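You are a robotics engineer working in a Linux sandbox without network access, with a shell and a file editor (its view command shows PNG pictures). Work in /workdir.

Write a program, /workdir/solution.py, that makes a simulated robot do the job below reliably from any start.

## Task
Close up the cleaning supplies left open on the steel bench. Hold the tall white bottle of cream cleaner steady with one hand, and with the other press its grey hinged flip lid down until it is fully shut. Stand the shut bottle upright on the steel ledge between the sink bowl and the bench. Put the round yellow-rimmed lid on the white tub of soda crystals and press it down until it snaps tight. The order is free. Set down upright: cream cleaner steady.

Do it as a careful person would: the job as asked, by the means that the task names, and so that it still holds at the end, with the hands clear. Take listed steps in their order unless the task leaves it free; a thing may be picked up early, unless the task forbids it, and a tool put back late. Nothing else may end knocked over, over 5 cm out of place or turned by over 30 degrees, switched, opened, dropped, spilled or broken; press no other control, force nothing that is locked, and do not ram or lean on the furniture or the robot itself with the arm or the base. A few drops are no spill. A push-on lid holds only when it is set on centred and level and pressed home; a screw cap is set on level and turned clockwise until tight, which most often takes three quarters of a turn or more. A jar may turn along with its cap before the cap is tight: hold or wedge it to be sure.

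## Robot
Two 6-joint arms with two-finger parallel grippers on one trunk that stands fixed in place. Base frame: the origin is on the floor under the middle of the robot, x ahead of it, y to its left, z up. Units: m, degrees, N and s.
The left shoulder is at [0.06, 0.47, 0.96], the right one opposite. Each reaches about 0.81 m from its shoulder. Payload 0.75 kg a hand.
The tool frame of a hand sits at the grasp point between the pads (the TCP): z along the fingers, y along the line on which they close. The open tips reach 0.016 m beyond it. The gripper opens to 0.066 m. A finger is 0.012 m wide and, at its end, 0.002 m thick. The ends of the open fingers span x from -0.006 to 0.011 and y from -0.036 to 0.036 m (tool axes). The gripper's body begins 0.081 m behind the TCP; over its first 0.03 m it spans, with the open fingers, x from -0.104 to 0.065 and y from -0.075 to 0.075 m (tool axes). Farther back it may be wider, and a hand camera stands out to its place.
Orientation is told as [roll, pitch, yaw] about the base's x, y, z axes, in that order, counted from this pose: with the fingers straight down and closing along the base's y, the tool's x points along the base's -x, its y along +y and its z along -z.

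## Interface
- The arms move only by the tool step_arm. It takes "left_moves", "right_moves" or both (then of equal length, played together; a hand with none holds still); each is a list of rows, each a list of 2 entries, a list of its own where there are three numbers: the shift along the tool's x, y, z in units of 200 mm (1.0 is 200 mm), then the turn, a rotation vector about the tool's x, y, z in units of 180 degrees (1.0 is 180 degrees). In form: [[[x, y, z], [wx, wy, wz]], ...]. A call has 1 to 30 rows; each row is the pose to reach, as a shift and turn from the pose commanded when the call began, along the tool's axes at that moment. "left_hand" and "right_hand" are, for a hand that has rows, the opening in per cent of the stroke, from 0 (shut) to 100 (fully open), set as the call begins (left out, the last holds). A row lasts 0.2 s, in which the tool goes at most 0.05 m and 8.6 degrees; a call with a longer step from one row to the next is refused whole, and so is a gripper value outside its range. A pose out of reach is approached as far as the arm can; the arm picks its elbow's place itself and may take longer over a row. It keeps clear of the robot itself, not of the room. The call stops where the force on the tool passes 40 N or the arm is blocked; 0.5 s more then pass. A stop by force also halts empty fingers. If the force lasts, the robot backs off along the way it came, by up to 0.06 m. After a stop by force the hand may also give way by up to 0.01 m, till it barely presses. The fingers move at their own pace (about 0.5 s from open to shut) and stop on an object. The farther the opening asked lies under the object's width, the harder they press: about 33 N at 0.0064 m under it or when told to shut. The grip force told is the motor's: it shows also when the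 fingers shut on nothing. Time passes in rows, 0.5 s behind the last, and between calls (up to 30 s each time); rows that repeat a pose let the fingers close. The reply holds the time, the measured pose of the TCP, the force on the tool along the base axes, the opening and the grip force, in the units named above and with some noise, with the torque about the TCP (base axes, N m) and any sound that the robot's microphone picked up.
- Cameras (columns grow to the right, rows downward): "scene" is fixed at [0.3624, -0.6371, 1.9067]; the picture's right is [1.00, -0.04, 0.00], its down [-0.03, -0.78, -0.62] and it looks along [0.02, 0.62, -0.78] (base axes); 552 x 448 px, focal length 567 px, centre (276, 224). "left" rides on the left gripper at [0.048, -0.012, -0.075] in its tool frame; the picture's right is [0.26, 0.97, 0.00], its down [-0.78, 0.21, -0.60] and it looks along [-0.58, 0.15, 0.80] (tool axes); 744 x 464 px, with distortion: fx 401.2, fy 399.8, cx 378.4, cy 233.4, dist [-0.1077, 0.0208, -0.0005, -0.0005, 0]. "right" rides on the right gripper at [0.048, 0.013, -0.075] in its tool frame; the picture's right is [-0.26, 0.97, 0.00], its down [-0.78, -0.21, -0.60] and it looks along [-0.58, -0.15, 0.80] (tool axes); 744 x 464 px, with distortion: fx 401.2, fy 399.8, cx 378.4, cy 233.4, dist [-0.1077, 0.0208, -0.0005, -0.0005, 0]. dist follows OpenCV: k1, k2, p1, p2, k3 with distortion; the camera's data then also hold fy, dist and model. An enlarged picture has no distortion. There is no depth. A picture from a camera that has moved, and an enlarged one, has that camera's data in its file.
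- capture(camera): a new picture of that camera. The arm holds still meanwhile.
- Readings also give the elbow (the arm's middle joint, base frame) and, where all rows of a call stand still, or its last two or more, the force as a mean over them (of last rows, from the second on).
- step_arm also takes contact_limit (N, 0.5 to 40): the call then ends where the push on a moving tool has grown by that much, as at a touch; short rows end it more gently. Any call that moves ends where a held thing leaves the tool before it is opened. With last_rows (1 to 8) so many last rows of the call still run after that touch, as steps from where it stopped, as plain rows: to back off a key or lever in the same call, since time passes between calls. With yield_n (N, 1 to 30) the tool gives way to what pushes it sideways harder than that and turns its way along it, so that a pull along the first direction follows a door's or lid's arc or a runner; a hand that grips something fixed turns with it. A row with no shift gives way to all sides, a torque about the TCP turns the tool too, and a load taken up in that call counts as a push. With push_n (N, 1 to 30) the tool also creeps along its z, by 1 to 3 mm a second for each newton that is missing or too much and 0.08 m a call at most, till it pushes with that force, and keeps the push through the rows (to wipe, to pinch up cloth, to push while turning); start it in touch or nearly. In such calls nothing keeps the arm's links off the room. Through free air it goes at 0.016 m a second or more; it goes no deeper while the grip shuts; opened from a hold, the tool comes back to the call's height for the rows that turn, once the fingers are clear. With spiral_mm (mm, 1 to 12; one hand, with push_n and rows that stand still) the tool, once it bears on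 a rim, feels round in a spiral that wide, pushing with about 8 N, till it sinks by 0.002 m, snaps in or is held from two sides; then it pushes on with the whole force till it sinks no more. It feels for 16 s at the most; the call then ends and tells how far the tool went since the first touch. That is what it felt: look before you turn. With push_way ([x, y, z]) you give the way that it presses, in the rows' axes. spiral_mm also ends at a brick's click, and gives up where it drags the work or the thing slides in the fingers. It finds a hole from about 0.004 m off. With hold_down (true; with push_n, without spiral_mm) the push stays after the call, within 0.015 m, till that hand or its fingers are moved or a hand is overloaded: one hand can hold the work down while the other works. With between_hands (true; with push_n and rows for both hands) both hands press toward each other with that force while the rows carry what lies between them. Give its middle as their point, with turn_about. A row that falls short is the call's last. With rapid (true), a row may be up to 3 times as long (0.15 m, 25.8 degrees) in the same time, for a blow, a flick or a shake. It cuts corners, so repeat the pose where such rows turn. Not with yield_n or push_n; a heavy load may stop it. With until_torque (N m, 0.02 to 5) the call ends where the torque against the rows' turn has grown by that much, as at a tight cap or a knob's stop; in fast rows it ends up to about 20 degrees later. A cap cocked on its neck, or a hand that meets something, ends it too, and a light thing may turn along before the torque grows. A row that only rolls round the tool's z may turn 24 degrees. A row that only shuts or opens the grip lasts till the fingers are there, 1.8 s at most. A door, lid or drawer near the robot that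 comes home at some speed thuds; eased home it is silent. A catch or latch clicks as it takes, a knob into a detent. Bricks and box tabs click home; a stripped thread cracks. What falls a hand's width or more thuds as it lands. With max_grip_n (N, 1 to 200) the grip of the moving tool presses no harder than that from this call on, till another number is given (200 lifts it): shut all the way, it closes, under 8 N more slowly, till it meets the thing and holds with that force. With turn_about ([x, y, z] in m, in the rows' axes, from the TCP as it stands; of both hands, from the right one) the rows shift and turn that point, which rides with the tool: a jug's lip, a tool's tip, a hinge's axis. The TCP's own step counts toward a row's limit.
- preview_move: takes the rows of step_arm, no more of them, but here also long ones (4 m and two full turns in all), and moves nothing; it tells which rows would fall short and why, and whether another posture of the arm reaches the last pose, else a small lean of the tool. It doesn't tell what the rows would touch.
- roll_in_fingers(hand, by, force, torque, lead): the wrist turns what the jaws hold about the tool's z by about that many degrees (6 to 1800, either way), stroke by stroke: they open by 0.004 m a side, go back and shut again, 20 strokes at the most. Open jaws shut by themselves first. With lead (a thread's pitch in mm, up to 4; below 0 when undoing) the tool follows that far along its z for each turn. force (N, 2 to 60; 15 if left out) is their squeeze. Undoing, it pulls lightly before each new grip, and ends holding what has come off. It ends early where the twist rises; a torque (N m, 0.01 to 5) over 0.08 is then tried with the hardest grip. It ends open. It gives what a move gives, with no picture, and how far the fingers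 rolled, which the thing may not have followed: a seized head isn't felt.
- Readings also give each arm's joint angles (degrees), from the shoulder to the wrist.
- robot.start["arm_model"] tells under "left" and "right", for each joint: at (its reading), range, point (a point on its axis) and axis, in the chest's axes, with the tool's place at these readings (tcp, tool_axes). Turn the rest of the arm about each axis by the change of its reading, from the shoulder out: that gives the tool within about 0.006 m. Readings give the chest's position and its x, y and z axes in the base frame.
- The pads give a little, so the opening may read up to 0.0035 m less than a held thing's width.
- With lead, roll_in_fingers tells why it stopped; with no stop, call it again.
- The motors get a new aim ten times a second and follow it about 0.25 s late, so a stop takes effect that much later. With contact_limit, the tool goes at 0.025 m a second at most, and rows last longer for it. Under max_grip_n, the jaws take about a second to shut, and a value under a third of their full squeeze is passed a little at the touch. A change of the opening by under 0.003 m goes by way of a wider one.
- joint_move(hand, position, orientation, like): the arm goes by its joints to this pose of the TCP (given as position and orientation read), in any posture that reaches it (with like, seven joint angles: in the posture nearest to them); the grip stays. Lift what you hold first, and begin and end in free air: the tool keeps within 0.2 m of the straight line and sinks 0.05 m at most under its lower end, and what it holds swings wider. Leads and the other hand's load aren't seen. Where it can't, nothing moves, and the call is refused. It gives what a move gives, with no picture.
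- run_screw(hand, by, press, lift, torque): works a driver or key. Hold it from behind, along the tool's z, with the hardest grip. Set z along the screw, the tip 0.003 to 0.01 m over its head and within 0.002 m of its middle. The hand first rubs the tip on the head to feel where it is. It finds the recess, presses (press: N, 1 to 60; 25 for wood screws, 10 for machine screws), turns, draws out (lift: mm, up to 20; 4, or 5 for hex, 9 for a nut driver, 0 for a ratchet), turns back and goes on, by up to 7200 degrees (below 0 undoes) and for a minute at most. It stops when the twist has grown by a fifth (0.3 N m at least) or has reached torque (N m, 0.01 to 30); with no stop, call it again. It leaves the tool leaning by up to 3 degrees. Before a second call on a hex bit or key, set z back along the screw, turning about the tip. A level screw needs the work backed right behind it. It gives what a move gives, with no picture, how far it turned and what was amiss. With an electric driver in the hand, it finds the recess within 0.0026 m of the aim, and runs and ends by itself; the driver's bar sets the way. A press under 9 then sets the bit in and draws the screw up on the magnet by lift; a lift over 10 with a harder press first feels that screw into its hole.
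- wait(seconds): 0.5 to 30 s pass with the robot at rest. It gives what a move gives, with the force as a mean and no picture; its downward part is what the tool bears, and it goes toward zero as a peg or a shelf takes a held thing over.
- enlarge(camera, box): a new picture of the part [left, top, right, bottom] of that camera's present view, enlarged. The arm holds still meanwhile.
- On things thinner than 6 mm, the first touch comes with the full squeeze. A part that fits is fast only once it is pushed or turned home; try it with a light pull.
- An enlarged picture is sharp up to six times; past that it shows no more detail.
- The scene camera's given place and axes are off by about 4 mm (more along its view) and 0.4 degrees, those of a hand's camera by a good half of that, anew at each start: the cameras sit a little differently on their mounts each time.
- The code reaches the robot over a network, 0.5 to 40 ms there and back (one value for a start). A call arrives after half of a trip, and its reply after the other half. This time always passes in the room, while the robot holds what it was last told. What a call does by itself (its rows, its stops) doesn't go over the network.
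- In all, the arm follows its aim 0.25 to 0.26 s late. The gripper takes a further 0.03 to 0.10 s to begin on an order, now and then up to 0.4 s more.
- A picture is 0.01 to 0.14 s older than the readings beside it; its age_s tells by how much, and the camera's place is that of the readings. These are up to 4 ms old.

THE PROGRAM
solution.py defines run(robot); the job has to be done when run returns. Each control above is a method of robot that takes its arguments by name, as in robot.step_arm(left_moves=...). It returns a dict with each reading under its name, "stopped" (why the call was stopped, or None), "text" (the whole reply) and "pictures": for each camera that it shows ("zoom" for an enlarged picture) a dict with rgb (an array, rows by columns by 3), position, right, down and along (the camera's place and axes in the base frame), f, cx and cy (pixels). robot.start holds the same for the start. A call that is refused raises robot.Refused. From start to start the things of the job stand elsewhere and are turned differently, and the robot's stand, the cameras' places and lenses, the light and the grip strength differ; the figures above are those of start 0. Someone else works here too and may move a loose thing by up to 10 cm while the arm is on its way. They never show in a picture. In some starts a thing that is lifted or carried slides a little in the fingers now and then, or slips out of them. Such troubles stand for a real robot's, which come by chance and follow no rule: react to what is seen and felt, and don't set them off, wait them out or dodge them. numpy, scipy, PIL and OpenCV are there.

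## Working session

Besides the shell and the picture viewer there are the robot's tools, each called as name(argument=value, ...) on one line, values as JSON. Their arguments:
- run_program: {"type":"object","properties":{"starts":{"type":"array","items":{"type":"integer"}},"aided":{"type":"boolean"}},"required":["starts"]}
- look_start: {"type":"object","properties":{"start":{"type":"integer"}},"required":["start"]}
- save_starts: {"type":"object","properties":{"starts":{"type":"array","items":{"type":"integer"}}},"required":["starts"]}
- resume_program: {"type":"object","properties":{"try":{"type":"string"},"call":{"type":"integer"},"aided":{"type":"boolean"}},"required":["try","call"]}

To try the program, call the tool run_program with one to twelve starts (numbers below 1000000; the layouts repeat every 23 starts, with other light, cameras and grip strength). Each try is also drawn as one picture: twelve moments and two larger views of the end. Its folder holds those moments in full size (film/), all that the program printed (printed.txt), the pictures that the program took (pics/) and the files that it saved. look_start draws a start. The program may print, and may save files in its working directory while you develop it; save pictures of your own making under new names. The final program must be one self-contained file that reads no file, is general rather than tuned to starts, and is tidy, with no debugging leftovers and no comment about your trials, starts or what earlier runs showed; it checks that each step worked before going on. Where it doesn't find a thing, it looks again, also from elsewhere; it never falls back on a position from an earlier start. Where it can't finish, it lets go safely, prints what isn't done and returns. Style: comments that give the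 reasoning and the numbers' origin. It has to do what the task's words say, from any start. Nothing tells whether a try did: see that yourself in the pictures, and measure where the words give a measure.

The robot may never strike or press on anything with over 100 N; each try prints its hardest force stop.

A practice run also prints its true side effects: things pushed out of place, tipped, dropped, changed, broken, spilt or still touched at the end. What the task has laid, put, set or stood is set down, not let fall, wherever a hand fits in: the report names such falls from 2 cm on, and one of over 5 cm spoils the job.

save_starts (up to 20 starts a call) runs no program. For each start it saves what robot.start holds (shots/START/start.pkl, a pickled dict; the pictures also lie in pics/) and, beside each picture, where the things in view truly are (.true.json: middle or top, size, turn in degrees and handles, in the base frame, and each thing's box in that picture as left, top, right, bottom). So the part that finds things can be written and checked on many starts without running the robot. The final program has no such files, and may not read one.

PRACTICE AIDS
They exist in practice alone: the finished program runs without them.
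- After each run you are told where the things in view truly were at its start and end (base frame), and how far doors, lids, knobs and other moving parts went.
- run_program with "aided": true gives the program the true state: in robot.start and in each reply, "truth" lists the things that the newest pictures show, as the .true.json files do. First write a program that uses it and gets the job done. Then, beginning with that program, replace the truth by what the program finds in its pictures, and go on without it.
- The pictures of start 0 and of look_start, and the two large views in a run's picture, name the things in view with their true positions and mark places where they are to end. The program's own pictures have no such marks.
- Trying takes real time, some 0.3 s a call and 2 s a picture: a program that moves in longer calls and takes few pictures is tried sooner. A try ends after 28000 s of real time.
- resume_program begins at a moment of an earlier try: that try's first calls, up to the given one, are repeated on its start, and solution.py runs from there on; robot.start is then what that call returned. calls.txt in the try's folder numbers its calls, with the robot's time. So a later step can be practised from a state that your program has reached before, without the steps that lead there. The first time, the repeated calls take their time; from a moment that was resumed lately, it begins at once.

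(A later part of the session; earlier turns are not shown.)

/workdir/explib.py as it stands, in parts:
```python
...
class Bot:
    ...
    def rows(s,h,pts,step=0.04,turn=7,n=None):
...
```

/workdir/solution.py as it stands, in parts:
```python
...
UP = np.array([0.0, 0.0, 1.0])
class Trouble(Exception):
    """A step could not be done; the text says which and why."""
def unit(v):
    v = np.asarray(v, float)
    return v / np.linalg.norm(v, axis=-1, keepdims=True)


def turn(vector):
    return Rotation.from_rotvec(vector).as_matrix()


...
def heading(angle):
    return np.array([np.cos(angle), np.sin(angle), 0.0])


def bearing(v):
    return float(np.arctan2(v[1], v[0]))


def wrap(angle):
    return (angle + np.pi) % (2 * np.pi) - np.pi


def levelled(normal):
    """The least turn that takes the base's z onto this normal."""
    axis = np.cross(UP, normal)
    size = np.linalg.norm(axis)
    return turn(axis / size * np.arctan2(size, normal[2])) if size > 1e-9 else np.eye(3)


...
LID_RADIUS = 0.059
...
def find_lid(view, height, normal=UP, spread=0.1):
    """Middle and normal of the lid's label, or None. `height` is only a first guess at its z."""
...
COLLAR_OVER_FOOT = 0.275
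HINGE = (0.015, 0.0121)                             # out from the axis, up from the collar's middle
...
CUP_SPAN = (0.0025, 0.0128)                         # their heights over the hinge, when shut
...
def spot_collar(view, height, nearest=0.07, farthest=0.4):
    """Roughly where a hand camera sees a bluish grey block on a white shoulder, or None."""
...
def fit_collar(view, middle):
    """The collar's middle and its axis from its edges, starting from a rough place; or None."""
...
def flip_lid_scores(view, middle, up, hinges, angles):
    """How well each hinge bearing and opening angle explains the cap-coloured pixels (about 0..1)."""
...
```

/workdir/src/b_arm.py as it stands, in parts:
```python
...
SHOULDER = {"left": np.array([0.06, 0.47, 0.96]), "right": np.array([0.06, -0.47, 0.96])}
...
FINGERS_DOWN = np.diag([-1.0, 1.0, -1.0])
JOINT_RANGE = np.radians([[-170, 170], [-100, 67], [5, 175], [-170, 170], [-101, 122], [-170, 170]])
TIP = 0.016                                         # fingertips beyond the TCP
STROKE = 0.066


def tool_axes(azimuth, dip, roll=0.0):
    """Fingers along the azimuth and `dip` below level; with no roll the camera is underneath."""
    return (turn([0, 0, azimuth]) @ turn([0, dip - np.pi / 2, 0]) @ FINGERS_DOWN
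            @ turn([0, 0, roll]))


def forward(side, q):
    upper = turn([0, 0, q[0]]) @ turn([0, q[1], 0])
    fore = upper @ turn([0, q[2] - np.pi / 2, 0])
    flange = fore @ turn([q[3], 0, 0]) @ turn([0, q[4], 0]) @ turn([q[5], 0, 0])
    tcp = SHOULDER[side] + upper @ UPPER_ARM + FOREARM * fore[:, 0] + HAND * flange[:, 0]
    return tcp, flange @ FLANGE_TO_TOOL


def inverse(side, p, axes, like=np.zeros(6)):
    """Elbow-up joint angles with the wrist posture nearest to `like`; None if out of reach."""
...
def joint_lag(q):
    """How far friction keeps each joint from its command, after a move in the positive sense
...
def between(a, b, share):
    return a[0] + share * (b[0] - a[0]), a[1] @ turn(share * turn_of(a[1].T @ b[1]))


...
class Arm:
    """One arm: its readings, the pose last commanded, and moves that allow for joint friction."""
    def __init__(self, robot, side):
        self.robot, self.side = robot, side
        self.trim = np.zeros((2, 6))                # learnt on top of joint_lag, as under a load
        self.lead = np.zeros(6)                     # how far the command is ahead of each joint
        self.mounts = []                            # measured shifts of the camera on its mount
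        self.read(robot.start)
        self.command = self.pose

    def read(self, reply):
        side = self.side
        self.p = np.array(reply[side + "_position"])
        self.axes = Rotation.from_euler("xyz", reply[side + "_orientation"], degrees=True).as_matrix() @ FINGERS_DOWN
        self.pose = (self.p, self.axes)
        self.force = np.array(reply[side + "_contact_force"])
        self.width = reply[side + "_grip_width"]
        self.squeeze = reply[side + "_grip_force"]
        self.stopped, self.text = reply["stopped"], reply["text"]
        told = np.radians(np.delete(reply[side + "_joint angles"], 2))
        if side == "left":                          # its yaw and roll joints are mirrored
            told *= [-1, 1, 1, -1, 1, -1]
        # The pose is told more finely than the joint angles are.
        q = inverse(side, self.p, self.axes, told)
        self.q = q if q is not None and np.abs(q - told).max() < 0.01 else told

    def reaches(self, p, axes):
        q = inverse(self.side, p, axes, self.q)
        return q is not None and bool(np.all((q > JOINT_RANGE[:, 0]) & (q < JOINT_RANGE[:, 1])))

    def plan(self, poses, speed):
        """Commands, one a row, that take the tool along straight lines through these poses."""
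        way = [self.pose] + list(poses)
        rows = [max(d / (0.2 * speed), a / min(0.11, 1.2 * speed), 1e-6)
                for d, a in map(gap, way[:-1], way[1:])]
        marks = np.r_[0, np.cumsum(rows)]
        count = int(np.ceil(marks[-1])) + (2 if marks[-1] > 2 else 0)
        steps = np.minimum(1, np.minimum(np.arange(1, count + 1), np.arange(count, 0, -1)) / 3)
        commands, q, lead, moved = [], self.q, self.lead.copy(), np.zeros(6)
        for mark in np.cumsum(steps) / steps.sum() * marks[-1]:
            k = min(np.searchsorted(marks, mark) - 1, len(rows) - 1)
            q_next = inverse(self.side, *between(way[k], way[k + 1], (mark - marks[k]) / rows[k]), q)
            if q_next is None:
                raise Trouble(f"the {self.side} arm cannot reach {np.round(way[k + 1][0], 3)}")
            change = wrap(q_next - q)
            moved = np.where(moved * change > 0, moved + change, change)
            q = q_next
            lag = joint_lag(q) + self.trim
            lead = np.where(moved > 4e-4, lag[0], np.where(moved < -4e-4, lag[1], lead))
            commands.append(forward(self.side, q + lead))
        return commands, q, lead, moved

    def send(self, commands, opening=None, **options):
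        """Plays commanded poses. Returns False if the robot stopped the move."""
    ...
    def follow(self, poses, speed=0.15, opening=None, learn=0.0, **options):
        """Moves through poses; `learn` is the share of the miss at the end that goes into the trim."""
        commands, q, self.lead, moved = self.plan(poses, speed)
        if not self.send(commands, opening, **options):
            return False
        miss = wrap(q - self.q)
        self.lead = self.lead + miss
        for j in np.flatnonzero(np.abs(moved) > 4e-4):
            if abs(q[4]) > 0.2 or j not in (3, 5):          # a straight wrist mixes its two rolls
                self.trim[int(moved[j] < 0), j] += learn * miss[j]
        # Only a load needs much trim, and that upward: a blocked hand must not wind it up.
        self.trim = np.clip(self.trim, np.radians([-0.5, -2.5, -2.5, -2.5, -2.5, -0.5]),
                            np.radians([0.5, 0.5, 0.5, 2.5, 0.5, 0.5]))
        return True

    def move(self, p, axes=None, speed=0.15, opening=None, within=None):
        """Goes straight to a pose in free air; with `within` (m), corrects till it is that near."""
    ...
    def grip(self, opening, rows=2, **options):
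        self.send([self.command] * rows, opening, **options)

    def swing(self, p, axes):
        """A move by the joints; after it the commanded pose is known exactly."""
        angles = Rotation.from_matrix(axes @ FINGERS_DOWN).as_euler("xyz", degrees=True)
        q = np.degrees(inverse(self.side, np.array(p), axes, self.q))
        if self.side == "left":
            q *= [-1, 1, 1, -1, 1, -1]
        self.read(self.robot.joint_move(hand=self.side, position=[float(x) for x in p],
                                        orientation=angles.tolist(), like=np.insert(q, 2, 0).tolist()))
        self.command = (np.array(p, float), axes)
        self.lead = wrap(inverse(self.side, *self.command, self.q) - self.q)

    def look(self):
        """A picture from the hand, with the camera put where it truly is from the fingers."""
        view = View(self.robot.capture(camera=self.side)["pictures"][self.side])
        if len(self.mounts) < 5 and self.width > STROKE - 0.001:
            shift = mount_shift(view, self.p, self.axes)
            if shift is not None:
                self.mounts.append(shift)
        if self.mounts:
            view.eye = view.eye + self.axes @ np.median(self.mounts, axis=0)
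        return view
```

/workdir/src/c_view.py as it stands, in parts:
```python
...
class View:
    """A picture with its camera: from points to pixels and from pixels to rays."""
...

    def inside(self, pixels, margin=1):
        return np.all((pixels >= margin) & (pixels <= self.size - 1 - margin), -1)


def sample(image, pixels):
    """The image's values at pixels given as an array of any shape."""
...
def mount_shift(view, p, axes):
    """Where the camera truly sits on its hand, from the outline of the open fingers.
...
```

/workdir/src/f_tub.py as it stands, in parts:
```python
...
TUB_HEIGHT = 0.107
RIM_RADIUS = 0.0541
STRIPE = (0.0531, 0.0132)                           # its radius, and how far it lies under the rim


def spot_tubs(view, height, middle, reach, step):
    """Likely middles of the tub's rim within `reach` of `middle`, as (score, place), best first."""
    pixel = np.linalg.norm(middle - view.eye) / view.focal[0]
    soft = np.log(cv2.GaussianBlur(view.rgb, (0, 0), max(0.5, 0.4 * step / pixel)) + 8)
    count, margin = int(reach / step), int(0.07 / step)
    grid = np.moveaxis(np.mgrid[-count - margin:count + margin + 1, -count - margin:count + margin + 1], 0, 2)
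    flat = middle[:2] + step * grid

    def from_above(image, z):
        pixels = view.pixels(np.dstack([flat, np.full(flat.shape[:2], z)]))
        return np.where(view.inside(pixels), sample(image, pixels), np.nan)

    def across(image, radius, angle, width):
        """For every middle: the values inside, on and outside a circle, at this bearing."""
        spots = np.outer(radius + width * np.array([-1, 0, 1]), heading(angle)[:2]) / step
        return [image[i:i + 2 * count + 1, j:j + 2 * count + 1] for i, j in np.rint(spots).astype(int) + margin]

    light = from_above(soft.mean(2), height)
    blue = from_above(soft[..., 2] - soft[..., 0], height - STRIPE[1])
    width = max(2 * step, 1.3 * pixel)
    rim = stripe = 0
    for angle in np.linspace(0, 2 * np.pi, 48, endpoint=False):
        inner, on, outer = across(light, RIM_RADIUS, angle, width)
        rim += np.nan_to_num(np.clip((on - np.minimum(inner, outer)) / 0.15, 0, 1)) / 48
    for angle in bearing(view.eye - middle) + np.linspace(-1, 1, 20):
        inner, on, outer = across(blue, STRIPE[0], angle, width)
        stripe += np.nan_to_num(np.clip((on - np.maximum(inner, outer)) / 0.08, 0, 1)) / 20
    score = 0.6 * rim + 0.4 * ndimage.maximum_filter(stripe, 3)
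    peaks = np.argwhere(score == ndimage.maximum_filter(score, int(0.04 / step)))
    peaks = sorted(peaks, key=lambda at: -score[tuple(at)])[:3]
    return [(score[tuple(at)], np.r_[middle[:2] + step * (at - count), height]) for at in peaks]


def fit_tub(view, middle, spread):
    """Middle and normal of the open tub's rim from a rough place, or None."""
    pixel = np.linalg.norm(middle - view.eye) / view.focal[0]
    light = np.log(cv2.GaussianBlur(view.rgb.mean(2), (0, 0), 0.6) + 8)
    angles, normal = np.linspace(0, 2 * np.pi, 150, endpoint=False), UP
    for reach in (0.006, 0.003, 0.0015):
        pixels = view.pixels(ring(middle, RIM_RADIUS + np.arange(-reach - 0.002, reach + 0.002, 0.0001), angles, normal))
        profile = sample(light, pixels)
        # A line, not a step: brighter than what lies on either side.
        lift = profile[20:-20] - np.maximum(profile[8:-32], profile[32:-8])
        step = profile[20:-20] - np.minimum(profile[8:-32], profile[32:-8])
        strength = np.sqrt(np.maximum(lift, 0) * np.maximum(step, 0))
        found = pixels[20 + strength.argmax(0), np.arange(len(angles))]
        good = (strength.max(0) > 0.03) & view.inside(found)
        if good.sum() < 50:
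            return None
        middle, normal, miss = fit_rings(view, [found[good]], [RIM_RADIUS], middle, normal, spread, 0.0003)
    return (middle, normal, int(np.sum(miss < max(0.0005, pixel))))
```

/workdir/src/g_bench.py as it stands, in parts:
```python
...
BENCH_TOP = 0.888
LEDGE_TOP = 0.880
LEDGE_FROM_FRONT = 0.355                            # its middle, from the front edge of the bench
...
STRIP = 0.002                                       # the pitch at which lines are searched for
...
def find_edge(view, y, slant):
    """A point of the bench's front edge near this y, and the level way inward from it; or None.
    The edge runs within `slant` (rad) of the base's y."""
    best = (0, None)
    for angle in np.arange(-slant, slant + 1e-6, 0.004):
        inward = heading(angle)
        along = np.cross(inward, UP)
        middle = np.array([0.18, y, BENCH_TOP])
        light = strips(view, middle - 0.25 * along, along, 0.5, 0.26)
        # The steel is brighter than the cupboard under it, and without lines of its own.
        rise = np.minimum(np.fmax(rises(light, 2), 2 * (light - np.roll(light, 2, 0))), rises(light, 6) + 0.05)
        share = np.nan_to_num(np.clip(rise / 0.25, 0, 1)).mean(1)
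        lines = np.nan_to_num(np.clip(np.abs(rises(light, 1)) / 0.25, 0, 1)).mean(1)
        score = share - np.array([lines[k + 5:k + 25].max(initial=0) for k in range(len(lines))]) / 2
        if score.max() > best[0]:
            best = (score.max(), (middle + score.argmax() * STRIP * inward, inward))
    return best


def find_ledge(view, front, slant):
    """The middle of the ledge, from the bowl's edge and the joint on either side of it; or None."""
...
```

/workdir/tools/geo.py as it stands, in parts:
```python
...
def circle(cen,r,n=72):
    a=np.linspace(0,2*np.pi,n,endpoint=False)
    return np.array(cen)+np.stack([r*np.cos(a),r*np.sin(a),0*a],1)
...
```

```bash
cd /workdir; python - <<'EOF'
import re
p='src/b_arm.py'; s=open(p).read()
s=s.replace('''        self.trim = np.zeros((2, 6))                # learnt on top of joint_lag, as under a load
''','''        self.trim = np.zeros((2, 6))                # learnt on top of joint_lag
        self.load = np.zeros(6)                     # what a carried weight adds to it
        self.heard = ""
''')
s=s.replace('''        self.command = self.pose

    def read''','''        self.command = self.home = self.pose
        self.calibrate(View(robot.start["pictures"][side]))

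    def read''')
s=s.replace('''        self.stopped, self.text = reply["stopped"], reply["text"]
''','''        self.stopped = reply["stopped"]
        self.heard += " ".join(line for line in reply["text"].splitlines() if line.startswith("heard"))
''')
s=s.replace('''        self.force = np.array(reply[side + "_contact_force"])
''','''        self.force = np.array(reply[side + "_contact_force"])  #dbg
''').replace('''        self.squeeze = reply[side + "_grip_force"]
''','''        self.squeeze = reply[side + "_grip_force"]  #dbg
''')
s=s.replace('''        q = inverse(self.side, p, axes, self.q)
        return q is not None and bool(np.all((q > JOINT_RANGE[:, 0]) & (q < JOINT_RANGE[:, 1])))
''','''        """Whether the pose is in reach with the elbow still bent by 30 degrees."""
        q = inverse(self.side, p, axes, self.q)
        return q is not None and q[2] > 0.72 and bool(np.all((q > JOINT_RANGE[:, 0]) & (q < JOINT_RANGE[:, 1])))
''')
s=s.replace("lag = joint_lag(q) + self.trim\n","lag = joint_lag(q) + self.trim + self.load\n")
s=s.replace('''        # Only a load needs much trim, and that upward: a blocked hand must not wind it up.
        self.trim = np.clip(self.trim, np.radians([-0.5, -2.5, -2.5, -2.5, -2.5, -0.5]),
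                            np.radians([0.5, 0.5, 0.5, 2.5, 0.5, 0.5]))
''','''        self.trim = np.clip(self.trim, -0.012, 0.012)       # a blocked hand must not wind it up
''')
s=s.replace('''    def swing(self, p, axes):
        """A move by the joints; after it the commanded pose is known exactly."""
        angles = Rotation.from_matrix(axes @ FINGERS_DOWN).as_euler("xyz", degrees=True)
        q = np.degrees(inverse(self.side, np.array(p), axes, self.q))
''','''    def relax(self):
        """Commands the pose that the hand has, so that it doesn't spring away when it lets go."""
        self.load, self.lead = np.zeros(6), joint_lag(self.q).mean(0)
        self.send([forward(self.side, self.q + self.lead)] * 2)

    def swing(self, p, axes):
        """A move by the joints, high above the bench; after it the commanded pose is known exactly."""
        angles = Rotation.from_matrix(axes @ FINGERS_DOWN).as_euler("xyz", degrees=True)
        q = inverse(self.side, np.array(p), axes)
        if q is None:
            raise Trouble(f"the {self.side} arm cannot reach {np.round(p, 3)}")
        q = np.degrees(q)
''')
s=s.replace('''        self.command = (np.array(p, float), axes)
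        self.lead = wrap(inverse(self.side, *self.command, self.q) - self.q)
''','''        self.command = self.pose if self.stopped else (np.array(p, float), axes)
        if self.stopped:
            raise Trouble(f"the {self.side} arm was stopped: {self.stopped}")
        self.lead = wrap(inverse(self.side, *self.command, self.q) - self.q)
''')
i=s.index('    def look(self):')
s=s[:i]+'''    def calibrate(self, view):
        if len(self.mounts) < 5 and self.width > STROKE - 0.001:
            shift = mount_shift(view, self.p, self.axes)
            if shift is not None:
                self.mounts.append(shift)

    def look(self):
        """A picture from the hand, with the camera put where it truly is from the fingers."""
        reply = self.robot.capture(camera=self.side)
        self.read(reply)
        view = View(reply["pictures"][self.side])
        self.calibrate(view)
        if self.mounts:
            view.eye = view.eye + self.axes @ np.median(self.mounts, axis=0)
        return view


'''
s=s.replace('''STROKE = 0.066
''','''TIP_MIDDLE = np.array([0.0033, 0.0, TIP])           # of the shut fingertips, in tool axes
TIP_CORNER = np.array([0.0081, 0.0, TIP])           # their lowest point when the hand slopes
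STROKE = 0.066
''')
open(p,'w').write(s)

p='src/c_view.py'; s=open(p).read()
s=s.replace('''    def inside(self''','''    def turn(self, rotation, about):
        """Corrects the camera's pose by a turn about a point."""
        self.eye, self.axes = about + rotation @ (self.eye - about), rotation @ self.axes

    def inside(self''')
open(p,'w').write(s)

p='src/g_bench.py'; s=open(p).read()
s=s.replace("    best = (0, None)\n    for angle in np.arange(-slant, slant + 1e-6, 0.004):","    best = (0.3, None)                              # true edges score 0.45 and more\n    for angle in np.arange(-slant, slant + 1e-6, 0.006):")
s=s.replace("inward, inward))\n    return best\n","inward, inward))\n    return best[1]\n")
s=s.replace("    best = (0, None)\n    for angle in np.arange(-slant, slant + 1e-6, 0.006):\n        along","    best = (0.1, None)\n    for angle in np.arange(-slant, slant + 1e-6, 0.006):\n        along")
s=s.replace('''        if score.max() > best[0]:
            second = np.where(np.abs(rows - rows[score.argmax()]) > 10, score, 0).max()
            best = (score.max(), origin + (LEDGE_FROM_FRONT - 0.03) * along
                    + rows[score.argmax()] * STRIP * np.cross(UP, along), second)
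    return best
''','''        row = rows[score.argmax()]
        if score.max() > max(best[0], 1.4 * score[np.abs(rows - row) > 10].max()):
            # The ledge runs along the base's x: take its y where it was seen best, near the front.
            y = (origin + 0.2 * along + row * STRIP * np.cross(UP, along))[1]
            best = (score.max(), np.array([front + LEDGE_FROM_FRONT, y, LEDGE_TOP]))
    return best[1]
''')
open(p,'w').write(s)

p='src/f_tub.py'; s=open(p).read()
i=s.index('STRIPE = '); j=s.index('def fit_tub')
s=s[:i]+'''STRIPE = (0.0531, 0.0132)                           # its radius, and how far it lies under the rim
FOOT_STRIPE = (0.0458, 0.1035)                      # the same for the blue stripe at the foot


def spot_tubs(view, middle, reach, step, covered=False):
    """Likely middles of the tub's rim within `reach` of `middle`, as (score, place), best first.
    When the lid may cover the rim, the two stripes alone count."""
    pixel = np.linalg.norm(middle - view.eye) / view.focal[0]
    soft = np.log(cv2.GaussianBlur(view.rgb, (0, 0), max(0.5, 0.4 * step / pixel)) + 8)
    count, margin = int(reach / step), int(0.07 / step)
    grid = np.moveaxis(np.mgrid[-count - margin:count + margin + 1, -count - margin:count + margin + 1], 0, 2)
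    flat = middle[:2] + step * grid
    width = max(0.002, 1.3 * pixel)

    def evidence(image, circle, angles, contrast):
        """For every middle: on what share of a circle `contrast(inside, on, outside)` reaches 1."""
        pixels = view.pixels(np.dstack([flat, np.full(flat.shape[:2], middle[2] - circle[1])]))
        above = np.where(view.inside(pixels), sample(image, pixels), np.nan)
        total = 0
        for angle in angles:
            spots = np.rint(np.outer(circle[0] + width * np.array([-1, 0, 1]), heading(angle)[:2]) / step)
            values = [above[i:i + 2 * count + 1, j:j + 2 * count + 1] for i, j in spots.astype(int) + margin]
            total += np.nan_to_num(np.clip(contrast(*values), 0, 1))
        return total / len(angles)

    blue, facing = soft[..., 2] - soft[..., 0], bearing(view.eye - middle) + np.linspace(-1.1, 1.1, 22)
    stripe = evidence(blue, STRIPE, facing, lambda inner, on, outer: (on - np.maximum(inner, outer)) / 0.08)
    if covered:
        foot = evidence(blue, FOOT_STRIPE, facing, lambda inner, on, outer: (on - outer) / 0.25)
        score = 0.5 * stripe + 0.5 * foot
    else:
        rim = evidence(soft.mean(2), (RIM_RADIUS, 0), np.linspace(0, 2 * np.pi, 48, endpoint=False),
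                       lambda inner, on, outer: (on - np.minimum(inner, outer)) / 0.15)
        score = 0.6 * rim + 0.4 * ndimage.maximum_filter(stripe, 3)
    score = ndimage.gaussian_filter(score, 0.6)
    peaks = np.argwhere(score == ndimage.maximum_filter(score, int(0.04 / step)))
    peaks = sorted(peaks, key=lambda at: -score[tuple(at)])[:3]
    return [(score[tuple(at)], middle + step * np.r_[at - count, 0]) for at in peaks]


'''+s[j:]
s=s.replace("    return (middle, normal, int(np.sum(miss < max(0.0005, pixel))))","    return (middle, normal) if np.sum(miss < max(0.0005, pixel)) > 75 else None")
open(p,'w').write(s)
EOF
cat > build.sh <<'EOF'
#!/bin/bash
# build.sh [body|dbg] -> solution.py ; lines ending in #dbg are dropped from the final
cd /workdir
if [ "$1" = dbg ]; then cat src/[a-w]_*.py src/x_dbg.py src/z_*.py > solution.py
elif [ -n "$1" ]; then cat src/[a-w]_*.py src/x_dbg.py src/z_*.py $1 > solution.py
else cat src/[a-w]_*.py src/z_*.py | grep -v '#dbg$' > solution.py; fi
python -m py_compile solution.py
EOF
cat > src/x_dbg.py <<'EOF'
np.set_printoptions(precision=4,suppress=True,linewidth=200)
import pickle
D=np.radians
def truth(reply): return {t['name']:t for t in reply.get('truth',[])}
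def say(a,tag='',*more):
    print(tag,a.side,a.p,'c-p',np.round((a.command[0]-a.p)*1000),'F',a.force.round(),'w',a.width,'q',np.round(np.degrees(a.q)),a.stopped or '',a.heard,*more)
def log(*x): print(*x)
def tell(robot,*names,cam='scene'):
    if 'truth' not in robot.start: return
    T=truth(robot.capture(camera=cam))
    for k,t in T.items():
        if any(k.endswith(n) for n in names) and not (k.endswith('flip lid') and 'flip lid' not in names): print('      TRUE',k,{k:v for k,v in t.items() if k in('centre','tilt','now')})


EOF
cat > src/h_bottle.py <<'EOF'
# ---------------------------------------------------------------- the bottle

COLLAR_GRIP = np.array([0.002, 0.0, 0.006])         # where the collar's middle is held, in tool axes
HOLDING_DIP = np.radians(20)                        # any steeper, the fingers meet the flip lid
PRESSING_DIP = np.radians(28)
HANDS_APART = np.radians(52)                        # least azimuth of each hand when both are at the cap
BOTTLE_LOAD = np.radians([0, -0.85, -0.55, 0, -0.5, 0])     # measured extra lag of the joints
CARRY_HEIGHT = 0.016                                # a bottle that slips from here stays standing
CARRY_SPEED = 0.07


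def see_collar(arm, expected, farthest=0.4):
    """The picture, the collar's middle and its axis. The collar has to be about where expected."""
    for _ in range(2):
        view = arm.look()
        found = fit_collar(view, expected) if np.linalg.norm(expected - arm.p) < 0.1 else None
        if found is None:
            rough = spot_collar(view, expected[2], farthest=farthest)
            found = None if rough is None else fit_collar(view, rough)
        if found is not None:
            log("  collar", arm.side, found[0], "in tool", np.round(1000 * arm.axes.T @ (found[0] - arm.p), 1))  #dbg
            return view, *found
    raise Trouble(f"the {arm.side} camera does not see the bottle's cap")


def search_bottle(arm):
    """Roughly where the cap is, seen from behind the bench's front edge and over the bottle's top."""
    for place, azimuth in (((0.22, 0.30), -55), ((0.16, 0.22), -75), ((0.24, 0.36), -20), ((0.14, 0.16), -45)):
        arm.swing([*place, 1.23], tool_axes(np.radians(azimuth), np.radians(32)))
        view = arm.look()
        rough = spot_collar(view, BENCH_TOP + COLLAR_OVER_FOOT, farthest=0.6)
        log("search", azimuth, rough)  #dbg
        if rough is not None:
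            found = fit_collar(view, rough)
            return rough if found is None or abs(found[0][2] - rough[2]) > 0.04 else found[0]
    raise Trouble("no standing bottle is to be seen")


def face_collar(arm, collar, apart):
    """Brings the open hand to 0.16 m from the cap. Returns the azimuth and the collar seen from there."""
    for _ in range(3):
        azimuth = bearing(collar - SHOULDER[arm.side])
        if apart:
            azimuth = max(azimuth, HANDS_APART) if arm.side == "right" else min(azimuth, -HANDS_APART)
        place = np.r_[(collar - 0.16 * heading(azimuth))[:2], BENCH_TOP + COLLAR_OVER_FOOT + 0.04]
        arm.move(place, tool_axes(azimuth, PRESSING_DIP), speed=0.2, opening=STROKE)
        before, collar = collar, see_collar(arm, collar)[1]
        if np.linalg.norm((collar - before)[:2]) < 0.04:
            return azimuth, collar
    raise Trouble("the bottle does not stay in one place")


def close_in(arm, collar, axes, distance):
    """Moves till the collar is this far ahead of the grip, and looks again."""
    arm.move(collar - axes @ (COLLAR_GRIP + [0, 0, distance]), axes, speed=0.08)
    view, seen, up = see_collar(arm, collar)
    if np.linalg.norm(seen - collar) > 0.025:
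        raise Trouble("the bottle has been moved")
    return view, seen, up


def holds_collar(arm):
    return 0.027 < arm.width < 0.036


def grip_collar(arm, collar, axes):
    collar = close_in(arm, collar, axes, 0.015)[1]
    arm.move(collar - axes @ COLLAR_GRIP, axes, speed=0.04, within=0.002)
    arm.grip(0.0, rows=4)
    say(arm, "grip")  #dbg
    if not holds_collar(arm):
        raise Trouble("the fingers missed the bottle's collar")


def back_off(arm, distance=0.1):
    """Opens the hand and draws it back along its fingers."""
    arm.relax()
    arm.grip(STROKE, rows=3)
    arm.move(arm.p - distance * arm.axes[:, 2], speed=0.1)


def shut_flip_lid(left, right):
    """Holds the bottle by its collar with the left hand and presses the flip lid shut with the
    right. Ends with the left hand still holding it."""
    hinges, angles = np.radians(np.arange(0, 360, 7.5)), np.radians([0, 10, 20, 30, 40, 50, 60, 75, 90])
    azimuth, collar = face_collar(left, search_bottle(left), True)
    holding = tool_axes(azimuth, HOLDING_DIP)

    # Each hand's readings are off in their own way, so each measures the cap for itself. The right
    # one does so first: its open fingers would be in the way of the left ones.
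    azimuth, cap = face_collar(right, collar, True)
    pressing = tool_axes(azimuth, PRESSING_DIP)
    view, cap, up = close_in(right, cap, pressing, 0.055)
    if np.linalg.norm(cap - collar) > 0.05:
        raise Trouble("the bottle has been moved")
    scores = flip_lid_scores(view, cap, up, hinges, angles)
    shut = cap + (HINGE[1] + CUP_SPAN[1]) * UP - pressing @ TIP_CORNER
    waiting = shut - 0.07 * heading(azimuth) + 0.035 * UP
    right.move(waiting, pressing, opening=0.0)

    view, collar, up = close_in(left, collar, holding, 0.055)
    scores += flip_lid_scores(view, collar, up, hinges, angles)
    hinge, angle = np.unravel_index(scores.argmax(), scores.shape)
    log("hinge", np.degrees(wrap(hinges[hinge])).round(), "open", np.degrees(angles[angle]).round(), scores.max().round(2))  #dbg
    grip_collar(left, collar, holding)

    # Pressed from straight above, a lid this far open may fall back: sweep it over from the hinge's side.
    back = heading(hinges[hinge])
    right.heard = ""
    right.move(shut + 0.03 * back + 0.03 * UP, pressing, speed=0.08, within=0.002)
    right.follow([(shut - 0.004 * back, pressing)], speed=0.03)
    say(right, "swept")  #dbg
    for depth in (0.008, 0.014, 0.02):              # the arm gives about 1 mm for each newton
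        right.follow([(shut - 0.004 * back - depth * UP, pressing)], speed=0.02)
        say(right, "pressed")  #dbg
        if "click" in right.heard or right.stopped:
            break
    pressed_home = abs(right.p[2] - shut[2]) < 0.005
    right.move(shut + 0.03 * UP, pressing, speed=0.06)
    right.move(waiting - 0.06 * heading(azimuth), pressing)
    # A catch that had taken before gives no click.
    if "click" not in right.heard and not (angles[angle] == 0 and pressed_home):
        raise Trouble("the flip lid did not click shut")


def look_for_ledge(robot, left, front):
    """The ledge in the scene camera, or else in the left hand's; that hand has to be empty."""
    ledge = find_ledge(View(robot.capture(camera="scene")["pictures"]["scene"]), front, 0.012)
    if ledge is None:
        left.move([front + 0.08, 0.29, 1.06], tool_axes(np.radians(-25), np.radians(65)), opening=0.0)
        ledge = find_ledge(left.look(), front, 0.1)
        left.move(*left.home, opening=STROKE)
    log("ledge", ledge)  #dbg
    if ledge is None:
        raise Trouble("the ledge is not to be seen")
    return ledge


def set_bottle_down(arm, height):
    """Lowers the held bottle till it stands, from about this height of the hand on, and lets go."""
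    for depth in (0.012, 0.024, 0.036):
        if not holds_collar(arm):
            break
        goal = np.r_[arm.p[:2], height - depth]
        arm.follow([(goal, arm.axes)], speed=0.025)
        say(arm, "down", height - depth)  #dbg
        if arm.p[2] > goal[2] + 0.006:
            break
    back_off(arm, 0.075)


def carry_bottle(arm, goal):
    """Carries the held bottle low over the bench and stands it at the goal."""
    start, held = arm.p, arm.axes

    def pose(x, y):
        azimuth = bearing(np.array([x, y]) - SHOULDER[arm.side][:2])
        axes = turn([0, 0, azimuth - bearing(held[:, 2])]) @ held
        return np.array([x, y, start[2] + CARRY_HEIGHT]) - (axes @ COLLAR_GRIP) * [1, 1, 0], axes

    # First across to the ledge, then along it: the dish rack stands in the corner between.
    legs = [(start + CARRY_HEIGHT * UP, held), pose(min(start[0], goal[0]), goal[1]), pose(*goal[:2])]
    arm.load = BOTTLE_LOAD
    standing = start[2]
    try:
        for leg in legs:
            for _ in range(4):
                arrived = arm.follow([leg], CARRY_SPEED, learn=0.5)
                say(arm, "carry", round(1000 * (arm.p[2] - start[2])))  #dbg
                if not holds_collar(arm):
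                    raise Trouble("the bottle slipped out of the fingers")
                if arrived and abs(arm.p[2] - leg[0][2]) < 0.004:
                    break
            if not arrived:
                raise Trouble(f"the bottle met something: {arm.stopped}")
        standing += LEDGE_TOP - BENCH_TOP
    finally:
        set_bottle_down(arm, standing)


def stand_on_ledge(arm, ledge):
    """Takes the bottle, held or not, to the ledge and checks that it stands there."""
    # The side toward the bench has the more room; 0.68 m is as far as the arm carries well.
    goal = ledge - [0, 0.005, 0]
    goal[0] = min(goal[0], SHOULDER[arm.side][0] + np.sqrt(0.68 ** 2 - (goal - SHOULDER[arm.side])[1] ** 2))
    if not holds_collar(arm):
        azimuth, collar = face_collar(arm, search_bottle(arm), False)
        holding = tool_axes(azimuth, HOLDING_DIP)
        grip_collar(arm, close_in(arm, collar, holding, 0.055)[1], holding)
    carry_bottle(arm, goal)
    _, collar, up = see_collar(arm, arm.p + arm.axes @ (COLLAR_GRIP + [0, 0, 0.075]))
    log("stands", np.round(1000 * (collar - goal)), up)  #dbg
    if abs(collar[1] - goal[1]) > 0.025 or abs(collar[0] - goal[0]) > 0.05 or up[2] < np.cos(0.2):
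        raise Trouble("the bottle does not stand upright on the ledge")


EOF
cat > src/i_close.py <<'EOF'
# ---------------------------------------------------------------- the tub's lid

# The lid is wider than the gripper opens, and flat on top. So it is slid till it juts out over the
# bench's edge and is pinched there, one finger over its rim and one under.
LABEL_OVER_SKIRT = 0.0075                           # the pictures give the label's plane
TOP_OVER_LABEL = 0.0025
INSET = 0.018                                       # its middle stays this far behind the edge
BITE = 0.012
SET_BACK = 0.018                                    # set down off centre, the lower finger clears the tub


class Watch:
    """A camera that stands still and sees the tub, and the lid at it, in enlarged pictures."""

    def __init__(self, robot, left):
        self.robot = robot
        region = np.array([0.45, -0.12, BENCH_TOP + TUB_HEIGHT])
        for self.camera, self.spread in (("scene", 0.007), ("left", 0.1)):
            if self.camera == "left":
                left.swing([0.28, 0.14, 1.25], tool_axes(np.radians(-57), np.radians(55)))
            self.wide = View(robot.capture(camera=self.camera)["pictures"][self.camera])
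            for _, place in spot_tubs(self.wide, region, 0.25, 0.0015):
                if self.measure(place):
                    return
        raise Trouble("the open tub is not to be seen")

    def enlarged(self, place):
        half = max(0.1 * self.wide.focal[0] / np.linalg.norm(place - self.wide.eye), self.wide.size[1] / 12)
        pixel = np.clip(self.wide.pixels(place - 0.025 * UP), half, self.wide.size - half)
        box = [int(x) for x in np.r_[pixel - half, pixel + half]]
        return View(self.robot.enlarge(camera=self.camera, box=box)["pictures"]["zoom"])

    def measure(self, place):
        """Finds the open tub's rim near this place. It is level, which corrects the camera's tilt."""
        view = self.enlarged(place)
        score, place = spot_tubs(view, place, 0.02, 0.001)[0]
        found = fit_tub(view, place, self.spread)
        log("tub", round(score, 2), found)  #dbg
        if found is None or score < 0.6 or abs(found[0][2] - place[2]) > 0.06:      # other things score under 0.45
            return False
        self.tub, self.level = found[0], levelled(found[1]).T
        return True

    def lid(self):
        """The lid's label from the middle of the rim, and its normal; None if it isn't at the tub."""
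        view = self.enlarged(self.tub)
        view.turn(self.level, self.tub)
        score, place = spot_tubs(view, self.tub, 0.02, 0.0005, covered=True)[0]
        found = find_lid(view, self.tub[2] + 0.01, UP, 0.2)
        log("  watch: tub", round(score, 2), np.round(1000 * (place - self.tub), 1), "lid", found and (np.round(1000 * (found[0] - self.tub), 1), np.degrees(found[1][:2]).round(1), found[2]))  #dbg
        tell(self.robot, "lid", "tub")  #dbg
        if score < 0.3:
            raise Trouble("the tub has been moved")
        if np.linalg.norm(place - self.tub) > 0.003:            # the stripes alone are good to 2 mm
            self.tub = place
        return None if found is None else (found[0] - self.tub, found[1])


def see_lid(arm, height, normal=UP):
    """The lid from the hand, or None. The hand's tilt is read wrong by some degrees, which the
    lid's known normal shows: returns the corrected middle, that error and the corrected view."""
    view = arm.look()
    found = find_lid(view, height, normal)
    if found is None:
        return None
    error = levelled(found[1]) @ levelled(normal).T
    view.turn(error.T, arm.p)
    log("  lid", arm.p + error.T @ (found[0] - arm.p), np.degrees(found[1][:2]).round(1), found[2])  #dbg
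    return arm.p + error.T @ (found[0] - arm.p), error, view


def survey(arm, y, x=0.27):
    """Points the right camera down at the front of the bench, from above all that stands on it."""
    arm.move([x, y, 1.16], tool_axes(np.radians(15), np.radians(110)), speed=0.25, opening=STROKE)


def look_for_front(robot, arm):
    """The x of the bench's front edge."""
    for y in (-0.33, -0.42):
        survey(arm, y)
        edge = find_edge(arm.look(), y, 0.12)
        if edge is not None:
            return edge[0][0]
    edge = find_edge(View(robot.capture(camera="scene")["pictures"]["scene"]), -0.05, 0.012)
    if edge is None:
        raise Trouble("the bench's edge is not to be seen")
    return edge[0][0]


def look_for_lid(arm, y):
    """The lid on the bench, and how far its middle lies behind the front edge."""
    for x, y in ((0.27, y), (0.27, -0.2), (0.27, -0.38), (0.36, -0.3), (0.27, -0.08)):
        survey(arm, y, x)
        seen = see_lid(arm, BENCH_TOP + LABEL_OVER_SKIRT)
        edge = seen and find_edge(seen[2], seen[0][1], 0.12)
        if edge and seen[0][2] < BENCH_TOP + 0.04:
            log("inset", round(1000 * (seen[0] - edge[0]) @ edge[1]))  #dbg
            return seen[0], (seen[0] - edge[0]) @ edge[1]
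    raise Trouble("the tub's lid is not to be seen on the bench")


def hover_over_lid(arm, lid, normal=UP):
    """Looks at the lid from near by, with the fingers as steep as the arm can work there.
    Returns its middle, in the hand's own readings, and the hand's axes."""
    for _ in range(2):
        out = heading(bearing(lid - SHOULDER[arm.side]))
        for dip in (75, 65, 55, 45, 35):
            axes = tool_axes(bearing(out), np.radians(dip))
            place = lid - axes @ [-0.025, 0, 0.12]
            if arm.reaches(place, axes) and arm.reaches(lid + 0.03 * out + 0.05 * UP, axes):
                break
        arm.move(place, axes, speed=0.2, opening=STROKE)
        seen = see_lid(arm, lid[2], normal)
        if seen is None:
            break
        before, lid = lid, seen[0]
        if np.linalg.norm(lid - before) < 0.04:
            return lid, axes
    raise Trouble("the tub's lid is not where it was")


def drag_lid(arm, lid, axes, shift):
    """Slides the lid over the bench with a fingertip on it; that grips better than the steel does."""
    top = lid + TOP_OVER_LABEL * UP - axes @ TIP_CORNER
    arm.move(top + 0.02 * UP, axes, opening=0.0)
    arm.follow([(top - 0.007 * UP, axes)], speed=0.03)
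    say(arm, "touch", round(1000 * (arm.p[2] - top[2]), 1))  #dbg
    # 5 mm under the touch keeps some 6 N on it; the soft arm swallows as much of the way.
    arm.follow([(arm.p - 0.005 * UP + shift + 0.005 * unit(shift), axes)], speed=0.05)
    say(arm, "dragged")  #dbg
    arm.move(arm.p + 0.04 * UP, axes)


def shove_lid(arm, lid, axes, shift, height):
    """Pushes the lid by its rim, with the fingertips at this height."""
    way = unit(shift)
    touch = np.r_[(lid - (LID_RADIUS + 0.005) * way)[:2], height] - axes @ TIP_MIDDLE
    arm.move(touch - 0.018 * way + 0.035 * UP, axes, opening=0.0)
    arm.move(touch - 0.018 * way, axes, speed=0.04)
    arm.move(touch + shift, axes, speed=0.025)
    say(arm, "shoved", np.round(1000 * shift))  #dbg
    arm.move(touch + shift - 0.01 * way, axes, speed=0.05)
    arm.move(arm.p + 0.04 * UP, axes)


def slide_to_edge(arm, tub):
    """Slides the lid till it juts out over the edge; returns where it then lies."""
    lid, inset = look_for_lid(arm, -0.3)
    stuck = False
    for _ in range(6):
        if inset < INSET + 0.009:
            return lid
        # Keep the two rims 25 mm apart all the way.
        shift = np.array([INSET - inset, 0.0, 0.0])
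        if tub[0] < lid[0] + 0.1 and abs(lid[1] - tub[1]) < 0.138:
            shift[1] = tub[1] + np.sign(lid[1] - tub[1]) * 0.138 - lid[1]
            if abs(shift[1]) > 0.03 and tub[0] < lid[0]:
                shift[0] = 0
        near, axes = hover_over_lid(arm, lid)
        if np.linalg.norm((near - lid)[:2]) < 0.03:
            if stuck:
                shove_lid(arm, near, axes, shift, near[2] - 0.002)
            else:
                drag_lid(arm, near, axes, shift)
        before = lid
        lid, inset = look_for_lid(arm, np.clip(lid[1] - 0.01, -0.38, -0.1))
        stuck = np.linalg.norm((lid - before - shift)[:2]) > 0.012 and inset < 0.1 or np.linalg.norm(lid - before) < 0.005
    raise Trouble("the tub's lid would not slide to the edge")


def holds_lid(arm):
    return 0.004 < arm.width < 0.015


def pinch_lid(arm, lid):
    """Pinches the jutting rim. Returns the hand's axes that will hold the lid level."""
    # The wrist needs 0.24 m of room from the shoulder's axis; the hand comes as square as that allows.
    for azimuth in np.radians([-10, -15, -20, -25, -30, -35, -40]):
        ahead = heading(azimuth)
        if np.linalg.norm((lid - 0.25 * ahead - SHOULDER[arm.side])[:2]) > 0.24:
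            break
    # Sloping by 18 degrees, the hand's body stays clear of the robot's own table.
    axes = tool_axes(azimuth, np.radians(18), -np.pi / 2)
    arm.move(lid - 0.1 * ahead + 0.12 * UP, axes, speed=0.2, opening=STROKE)
    place = lid - 0.095 * ahead + 0.04 * UP
    arm.move(place, axes)
    seen = see_lid(arm, lid[2])
    if seen is None or np.linalg.norm((seen[0] - lid)[:2]) > 0.035:
        raise Trouble("the tub's lid is not where it was")
    lid, error, _ = seen
    pinch = lid - (LID_RADIUS - BITE) * ahead - (LABEL_OVER_SKIRT - 0.005) * UP - axes @ TIP_MIDDLE
    arm.move(pinch - 0.035 * ahead + 0.01 * UP, error @ axes, opening=0.036)
    arm.move(pinch - 0.025 * ahead, error @ axes, speed=0.05, within=0.002)
    arm.move(pinch, error @ axes, speed=0.03)
    say(arm, "at rim", np.round(1000 * (arm.p - pinch), 1))  #dbg
    arm.grip(0.0, rows=5)
    say(arm, "pinched")  #dbg
    if not holds_lid(arm):
        raise Trouble("the fingers missed the lid's rim")
    return error @ tool_axes(azimuth, 0.0, -np.pi / 2)


def carry_lid(arm, poses, speed):
    for _ in range(3):
        arrived = arm.follow(poses, speed)
        if not holds_lid(arm):
            raise Trouble("the lid slipped out of the fingers")
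        if arrived:
            return
        poses = poses[-1:]
    raise Trouble(f"the lid met something: {arm.stopped}")


def lay_lid_on_tub(arm, watch, level):
    """Lays the pinched lid on the rim, a little short of the middle, and lets go."""
    ahead = unit(level[:, 2] * [1, 1, 0])
    start, pinched = arm.pose
    # It may droop by 10 degrees in the fingers: 45 mm over the rim, its far side still clears it.
    high = start[2] + TUB_HEIGHT + 0.045
    carry_lid(arm, [(start + 0.05 * UP, pinched), (np.r_[start[:2] + 0.04 * ahead[:2], high], level)], 0.1)
    say(arm, "lifted")  #dbg
    over = watch.tub - (SET_BACK + LID_RADIUS - BITE + TIP) * ahead
    carry_lid(arm, [(np.r_[over[:2], high], level)], 0.12)
    for clearance in (0.028, 0.014, 0.014, 0.014, None):
        seen = watch.lid()
        if seen is None:
            raise Trouble("the held lid is not to be seen over the tub")
        offset, normal = seen
        gap = (offset - LID_RADIUS * levelled(normal) @ ahead)[2] - LABEL_OVER_SKIRT     # at the fingers
        miss = (offset + SET_BACK * ahead) * [1, 1, 0]
        log("  gap", round(1000 * gap, 1), "miss", np.round(1000 * miss, 1))  #dbg
        if clearance is None or gap < 0.02 and np.linalg.norm(miss) < 0.003:
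            break
        carry_lid(arm, [(arm.p - miss + (clearance - gap) * UP, level)], 0.04)
    if np.linalg.norm(miss) > 0.007:
        raise Trouble("the lid could not be brought over the tub")
    carry_lid(arm, [(arm.p - miss - gap * UP, level)], 0.02)
    say(arm, "laid")  #dbg
    arm.grip(0.05, rows=4)
    arm.move(arm.p - 0.045 * ahead, level, speed=0.05)
    arm.move(arm.p + 0.08 * UP, level)


def press_lid_home(arm, watch):
    """Nudges the lid till it drops over the rim, and presses it till it snaps."""
    for _ in range(5):
        seen = watch.lid()
        if seen is None or np.linalg.norm(seen[0]) > 0.045:
            raise Trouble("the lid does not lie on the tub")
        offset, normal = seen
        lid, axes = hover_over_lid(arm, watch.tub + offset, normal)
        tilt, off = np.arccos(normal[2]), np.linalg.norm(offset[:2])
        if tilt > 0.035 or off > 0.005:
            # Off centre, it hangs down on the side where it juts out. Pushed from there, its skirt
            # guides it round the rim; the last 4 mm only slide the tub along.
            way = -unit(offset * [1, 1, 0] / 0.008 + normal * [1, 1, 0] / 0.1)
            shove_lid(arm, lid, axes, (off + 0.004) * way, lid[2] - LID_RADIUS * tilt - LABEL_OVER_SKIRT)
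            lid = lid + (off + 0.002) * way
            watch.lid()  #dbg
        top = lid + TOP_OVER_LABEL * UP - axes @ TIP_CORNER
        arm.heard = ""
        arm.move(top + 0.02 * UP, axes, opening=0.0)
        for depth in (0.012, 0.02, 0.028):
            arm.follow([(top - depth * UP, axes)], speed=0.025)
            say(arm, "press")  #dbg
            if "snap" in arm.heard or arm.stopped:
                break
        arm.move(top + 0.03 * UP, axes, speed=0.08)
        arm.move(arm.p - 0.12 * heading(bearing(axes[:, 2])) + 0.05 * UP, axes)
        if "snap" in arm.heard:
            watch.lid()  #dbg
            return
    raise Trouble("the lid did not snap onto the tub")


EOF
cat > src/z_main.py <<'EOF'
def run(robot):
    left, right = Arm(robot, "left"), Arm(robot, "right")
    right.swing([0.27, -0.33, 1.16], tool_axes(np.radians(15), np.radians(110)))
    front = look_for_front(robot, right)
    left.swing([0.22, 0.30, 1.23], tool_axes(np.radians(-55), np.radians(32)))
    ledge = look_for_ledge(robot, left, front)
    shut_flip_lid(left, right)
    stand_on_ledge(left, ledge)
    left.move(*left.home, speed=0.25)
    survey(right, -0.38)
    watch = Watch(robot, left)
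    lid = slide_to_edge(right, watch.tub)
    lay_lid_on_tub(right, watch, pinch_lid(right, lid))
    press_lid_home(right, watch)
    right.move(*right.home, speed=0.25)
EOF
./build.sh dbg
```

```text
(no output)
```

run_program(starts=[0,4], aided=true)

```text
start 0: the program crashed; ended at 2 s after 3 calls; force stops 0; side effects: none; picture: runs/024_start0/film.png
truly, at the start (base frame, m): cream cleaner bottle middle [0.472, -0.05, 1.036], turned -175.0 degrees; cream cleaner flip lid middle [0.48, -0.059, 1.193], turned to 50.0 degrees (shut 0.0, open 165.0); sink ledge top [0.69, 0.245, 0.88], turned -90.0 degrees; soda crystals tub middle [0.53, -0.15, 0.942], turned -90.0 degrees; lid middle [0.47, -0.28, 0.893], turned -90.0 degrees; teaspoon middle [0.63, -0.585, 0.895], turned -88.0 degrees
truly, at the end (base frame, m): cream cleaner bottle middle [0.472, -0.05, 1.036], turned -175.0 degrees; cream cleaner flip lid middle [0.48, -0.059, 1.193], turned to 50.0 degrees (shut 0.0, open 165.0); sink ledge top [0.69, 0.245, 0.88], turned -90.0 degrees; soda crystals tub middle [0.53, -0.15, 0.942], turned -90.0 degrees; lid middle [0.47, -0.28, 0.893], turned -90.0 degrees
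truly, parts that move: cream cleaner flip lid turns from 0 (shut) to 165 (open) degrees: 50 at the start, 50 to 50 on the way, 50 at the end
Traceback (most recent call last):
  File "solution.py", line 1214, in run
    front = look_for_front(robot, right)
  File "solution.py", line 1002, in look_for_front
    edge = find_edge(arm.look(), y, 0.12)
                     ~~~~~~~~^^
  File "solution.py", line 251, in look
    self.read(reply)
    ~~~~~~~~~^^^^^^^
  File "solution.py", line 130, in read
    self.p = np.array(reply[side + "_position"])
                      ~~~~~^^^^^^^^^^^^^^^^^^^^
KeyError: 'right_position'

start 4: the program crashed; ended at 2 s after 3 calls; force stops 0; side effects: none; picture: runs/024_start4/film.png
truly, at the start (base frame, m): cream cleaner bottle middle [0.4, 0.021, 1.036], turned -22.0 degrees; cream cleaner flip lid middle [0.397, 0.033, 1.193], turned to 50.0 degrees (shut 0.0, open 165.0); sink ledge top [0.59, 0.245, 0.88], turned -90.0 degrees; soda crystals tub middle [0.359, -0.134, 0.942], turned -109.0 degrees; lid middle [0.37, -0.28, 0.893], turned -90.0 degrees; teaspoon middle [0.53, -0.585, 0.895], turned -88.0 degrees; dish brush middle [0.578, -0.48, 0.908], turned 86.0 degrees
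truly, at the end (base frame, m): cream cleaner bottle middle [0.4, 0.021, 1.036], turned -22.0 degrees; cream cleaner flip lid middle [0.397, 0.033, 1.193], turned to 50.0 degrees (shut 0.0, open 165.0); sink ledge top [0.59, 0.245, 0.88], turned -90.0 degrees; soda crystals tub middle [0.359, -0.134, 0.942], turned -109.0 degrees; lid middle [0.37, -0.28, 0.893], turned -90.0 degrees; spoon middle [0.53, -0.13, 0.897], turned -86.0 degrees; dish brush middle [0.578, -0.48, 0.908], turned 86.0 degrees; ramekin middle [0.645, -0.25, 0.935], turned -90.0 degrees
truly, parts that move: cream cleaner flip lid turns from 0 (shut) to 165 (open) degrees: 50 at the start, 50 to 50 on the way, 50 at the end
Traceback (most recent call last):
  File "solution.py", line 1214, in run
    front = look_for_front(robot, right)
  File "solution.py", line 1002, in look_for_front
    edge = find_edge(arm.look(), y, 0.12)
                     ~~~~~~~~^^
  File "solution.py", line 251, in look
    self.read(reply)
    ~~~~~~~~~^^^^^^^
  File "solution.py", line 130, in read
    self.p = np.array(reply[side + "_position"])
                      ~~~~~^^^^^^^^^^^^^^^^^^^^
KeyError: 'right_position'
```

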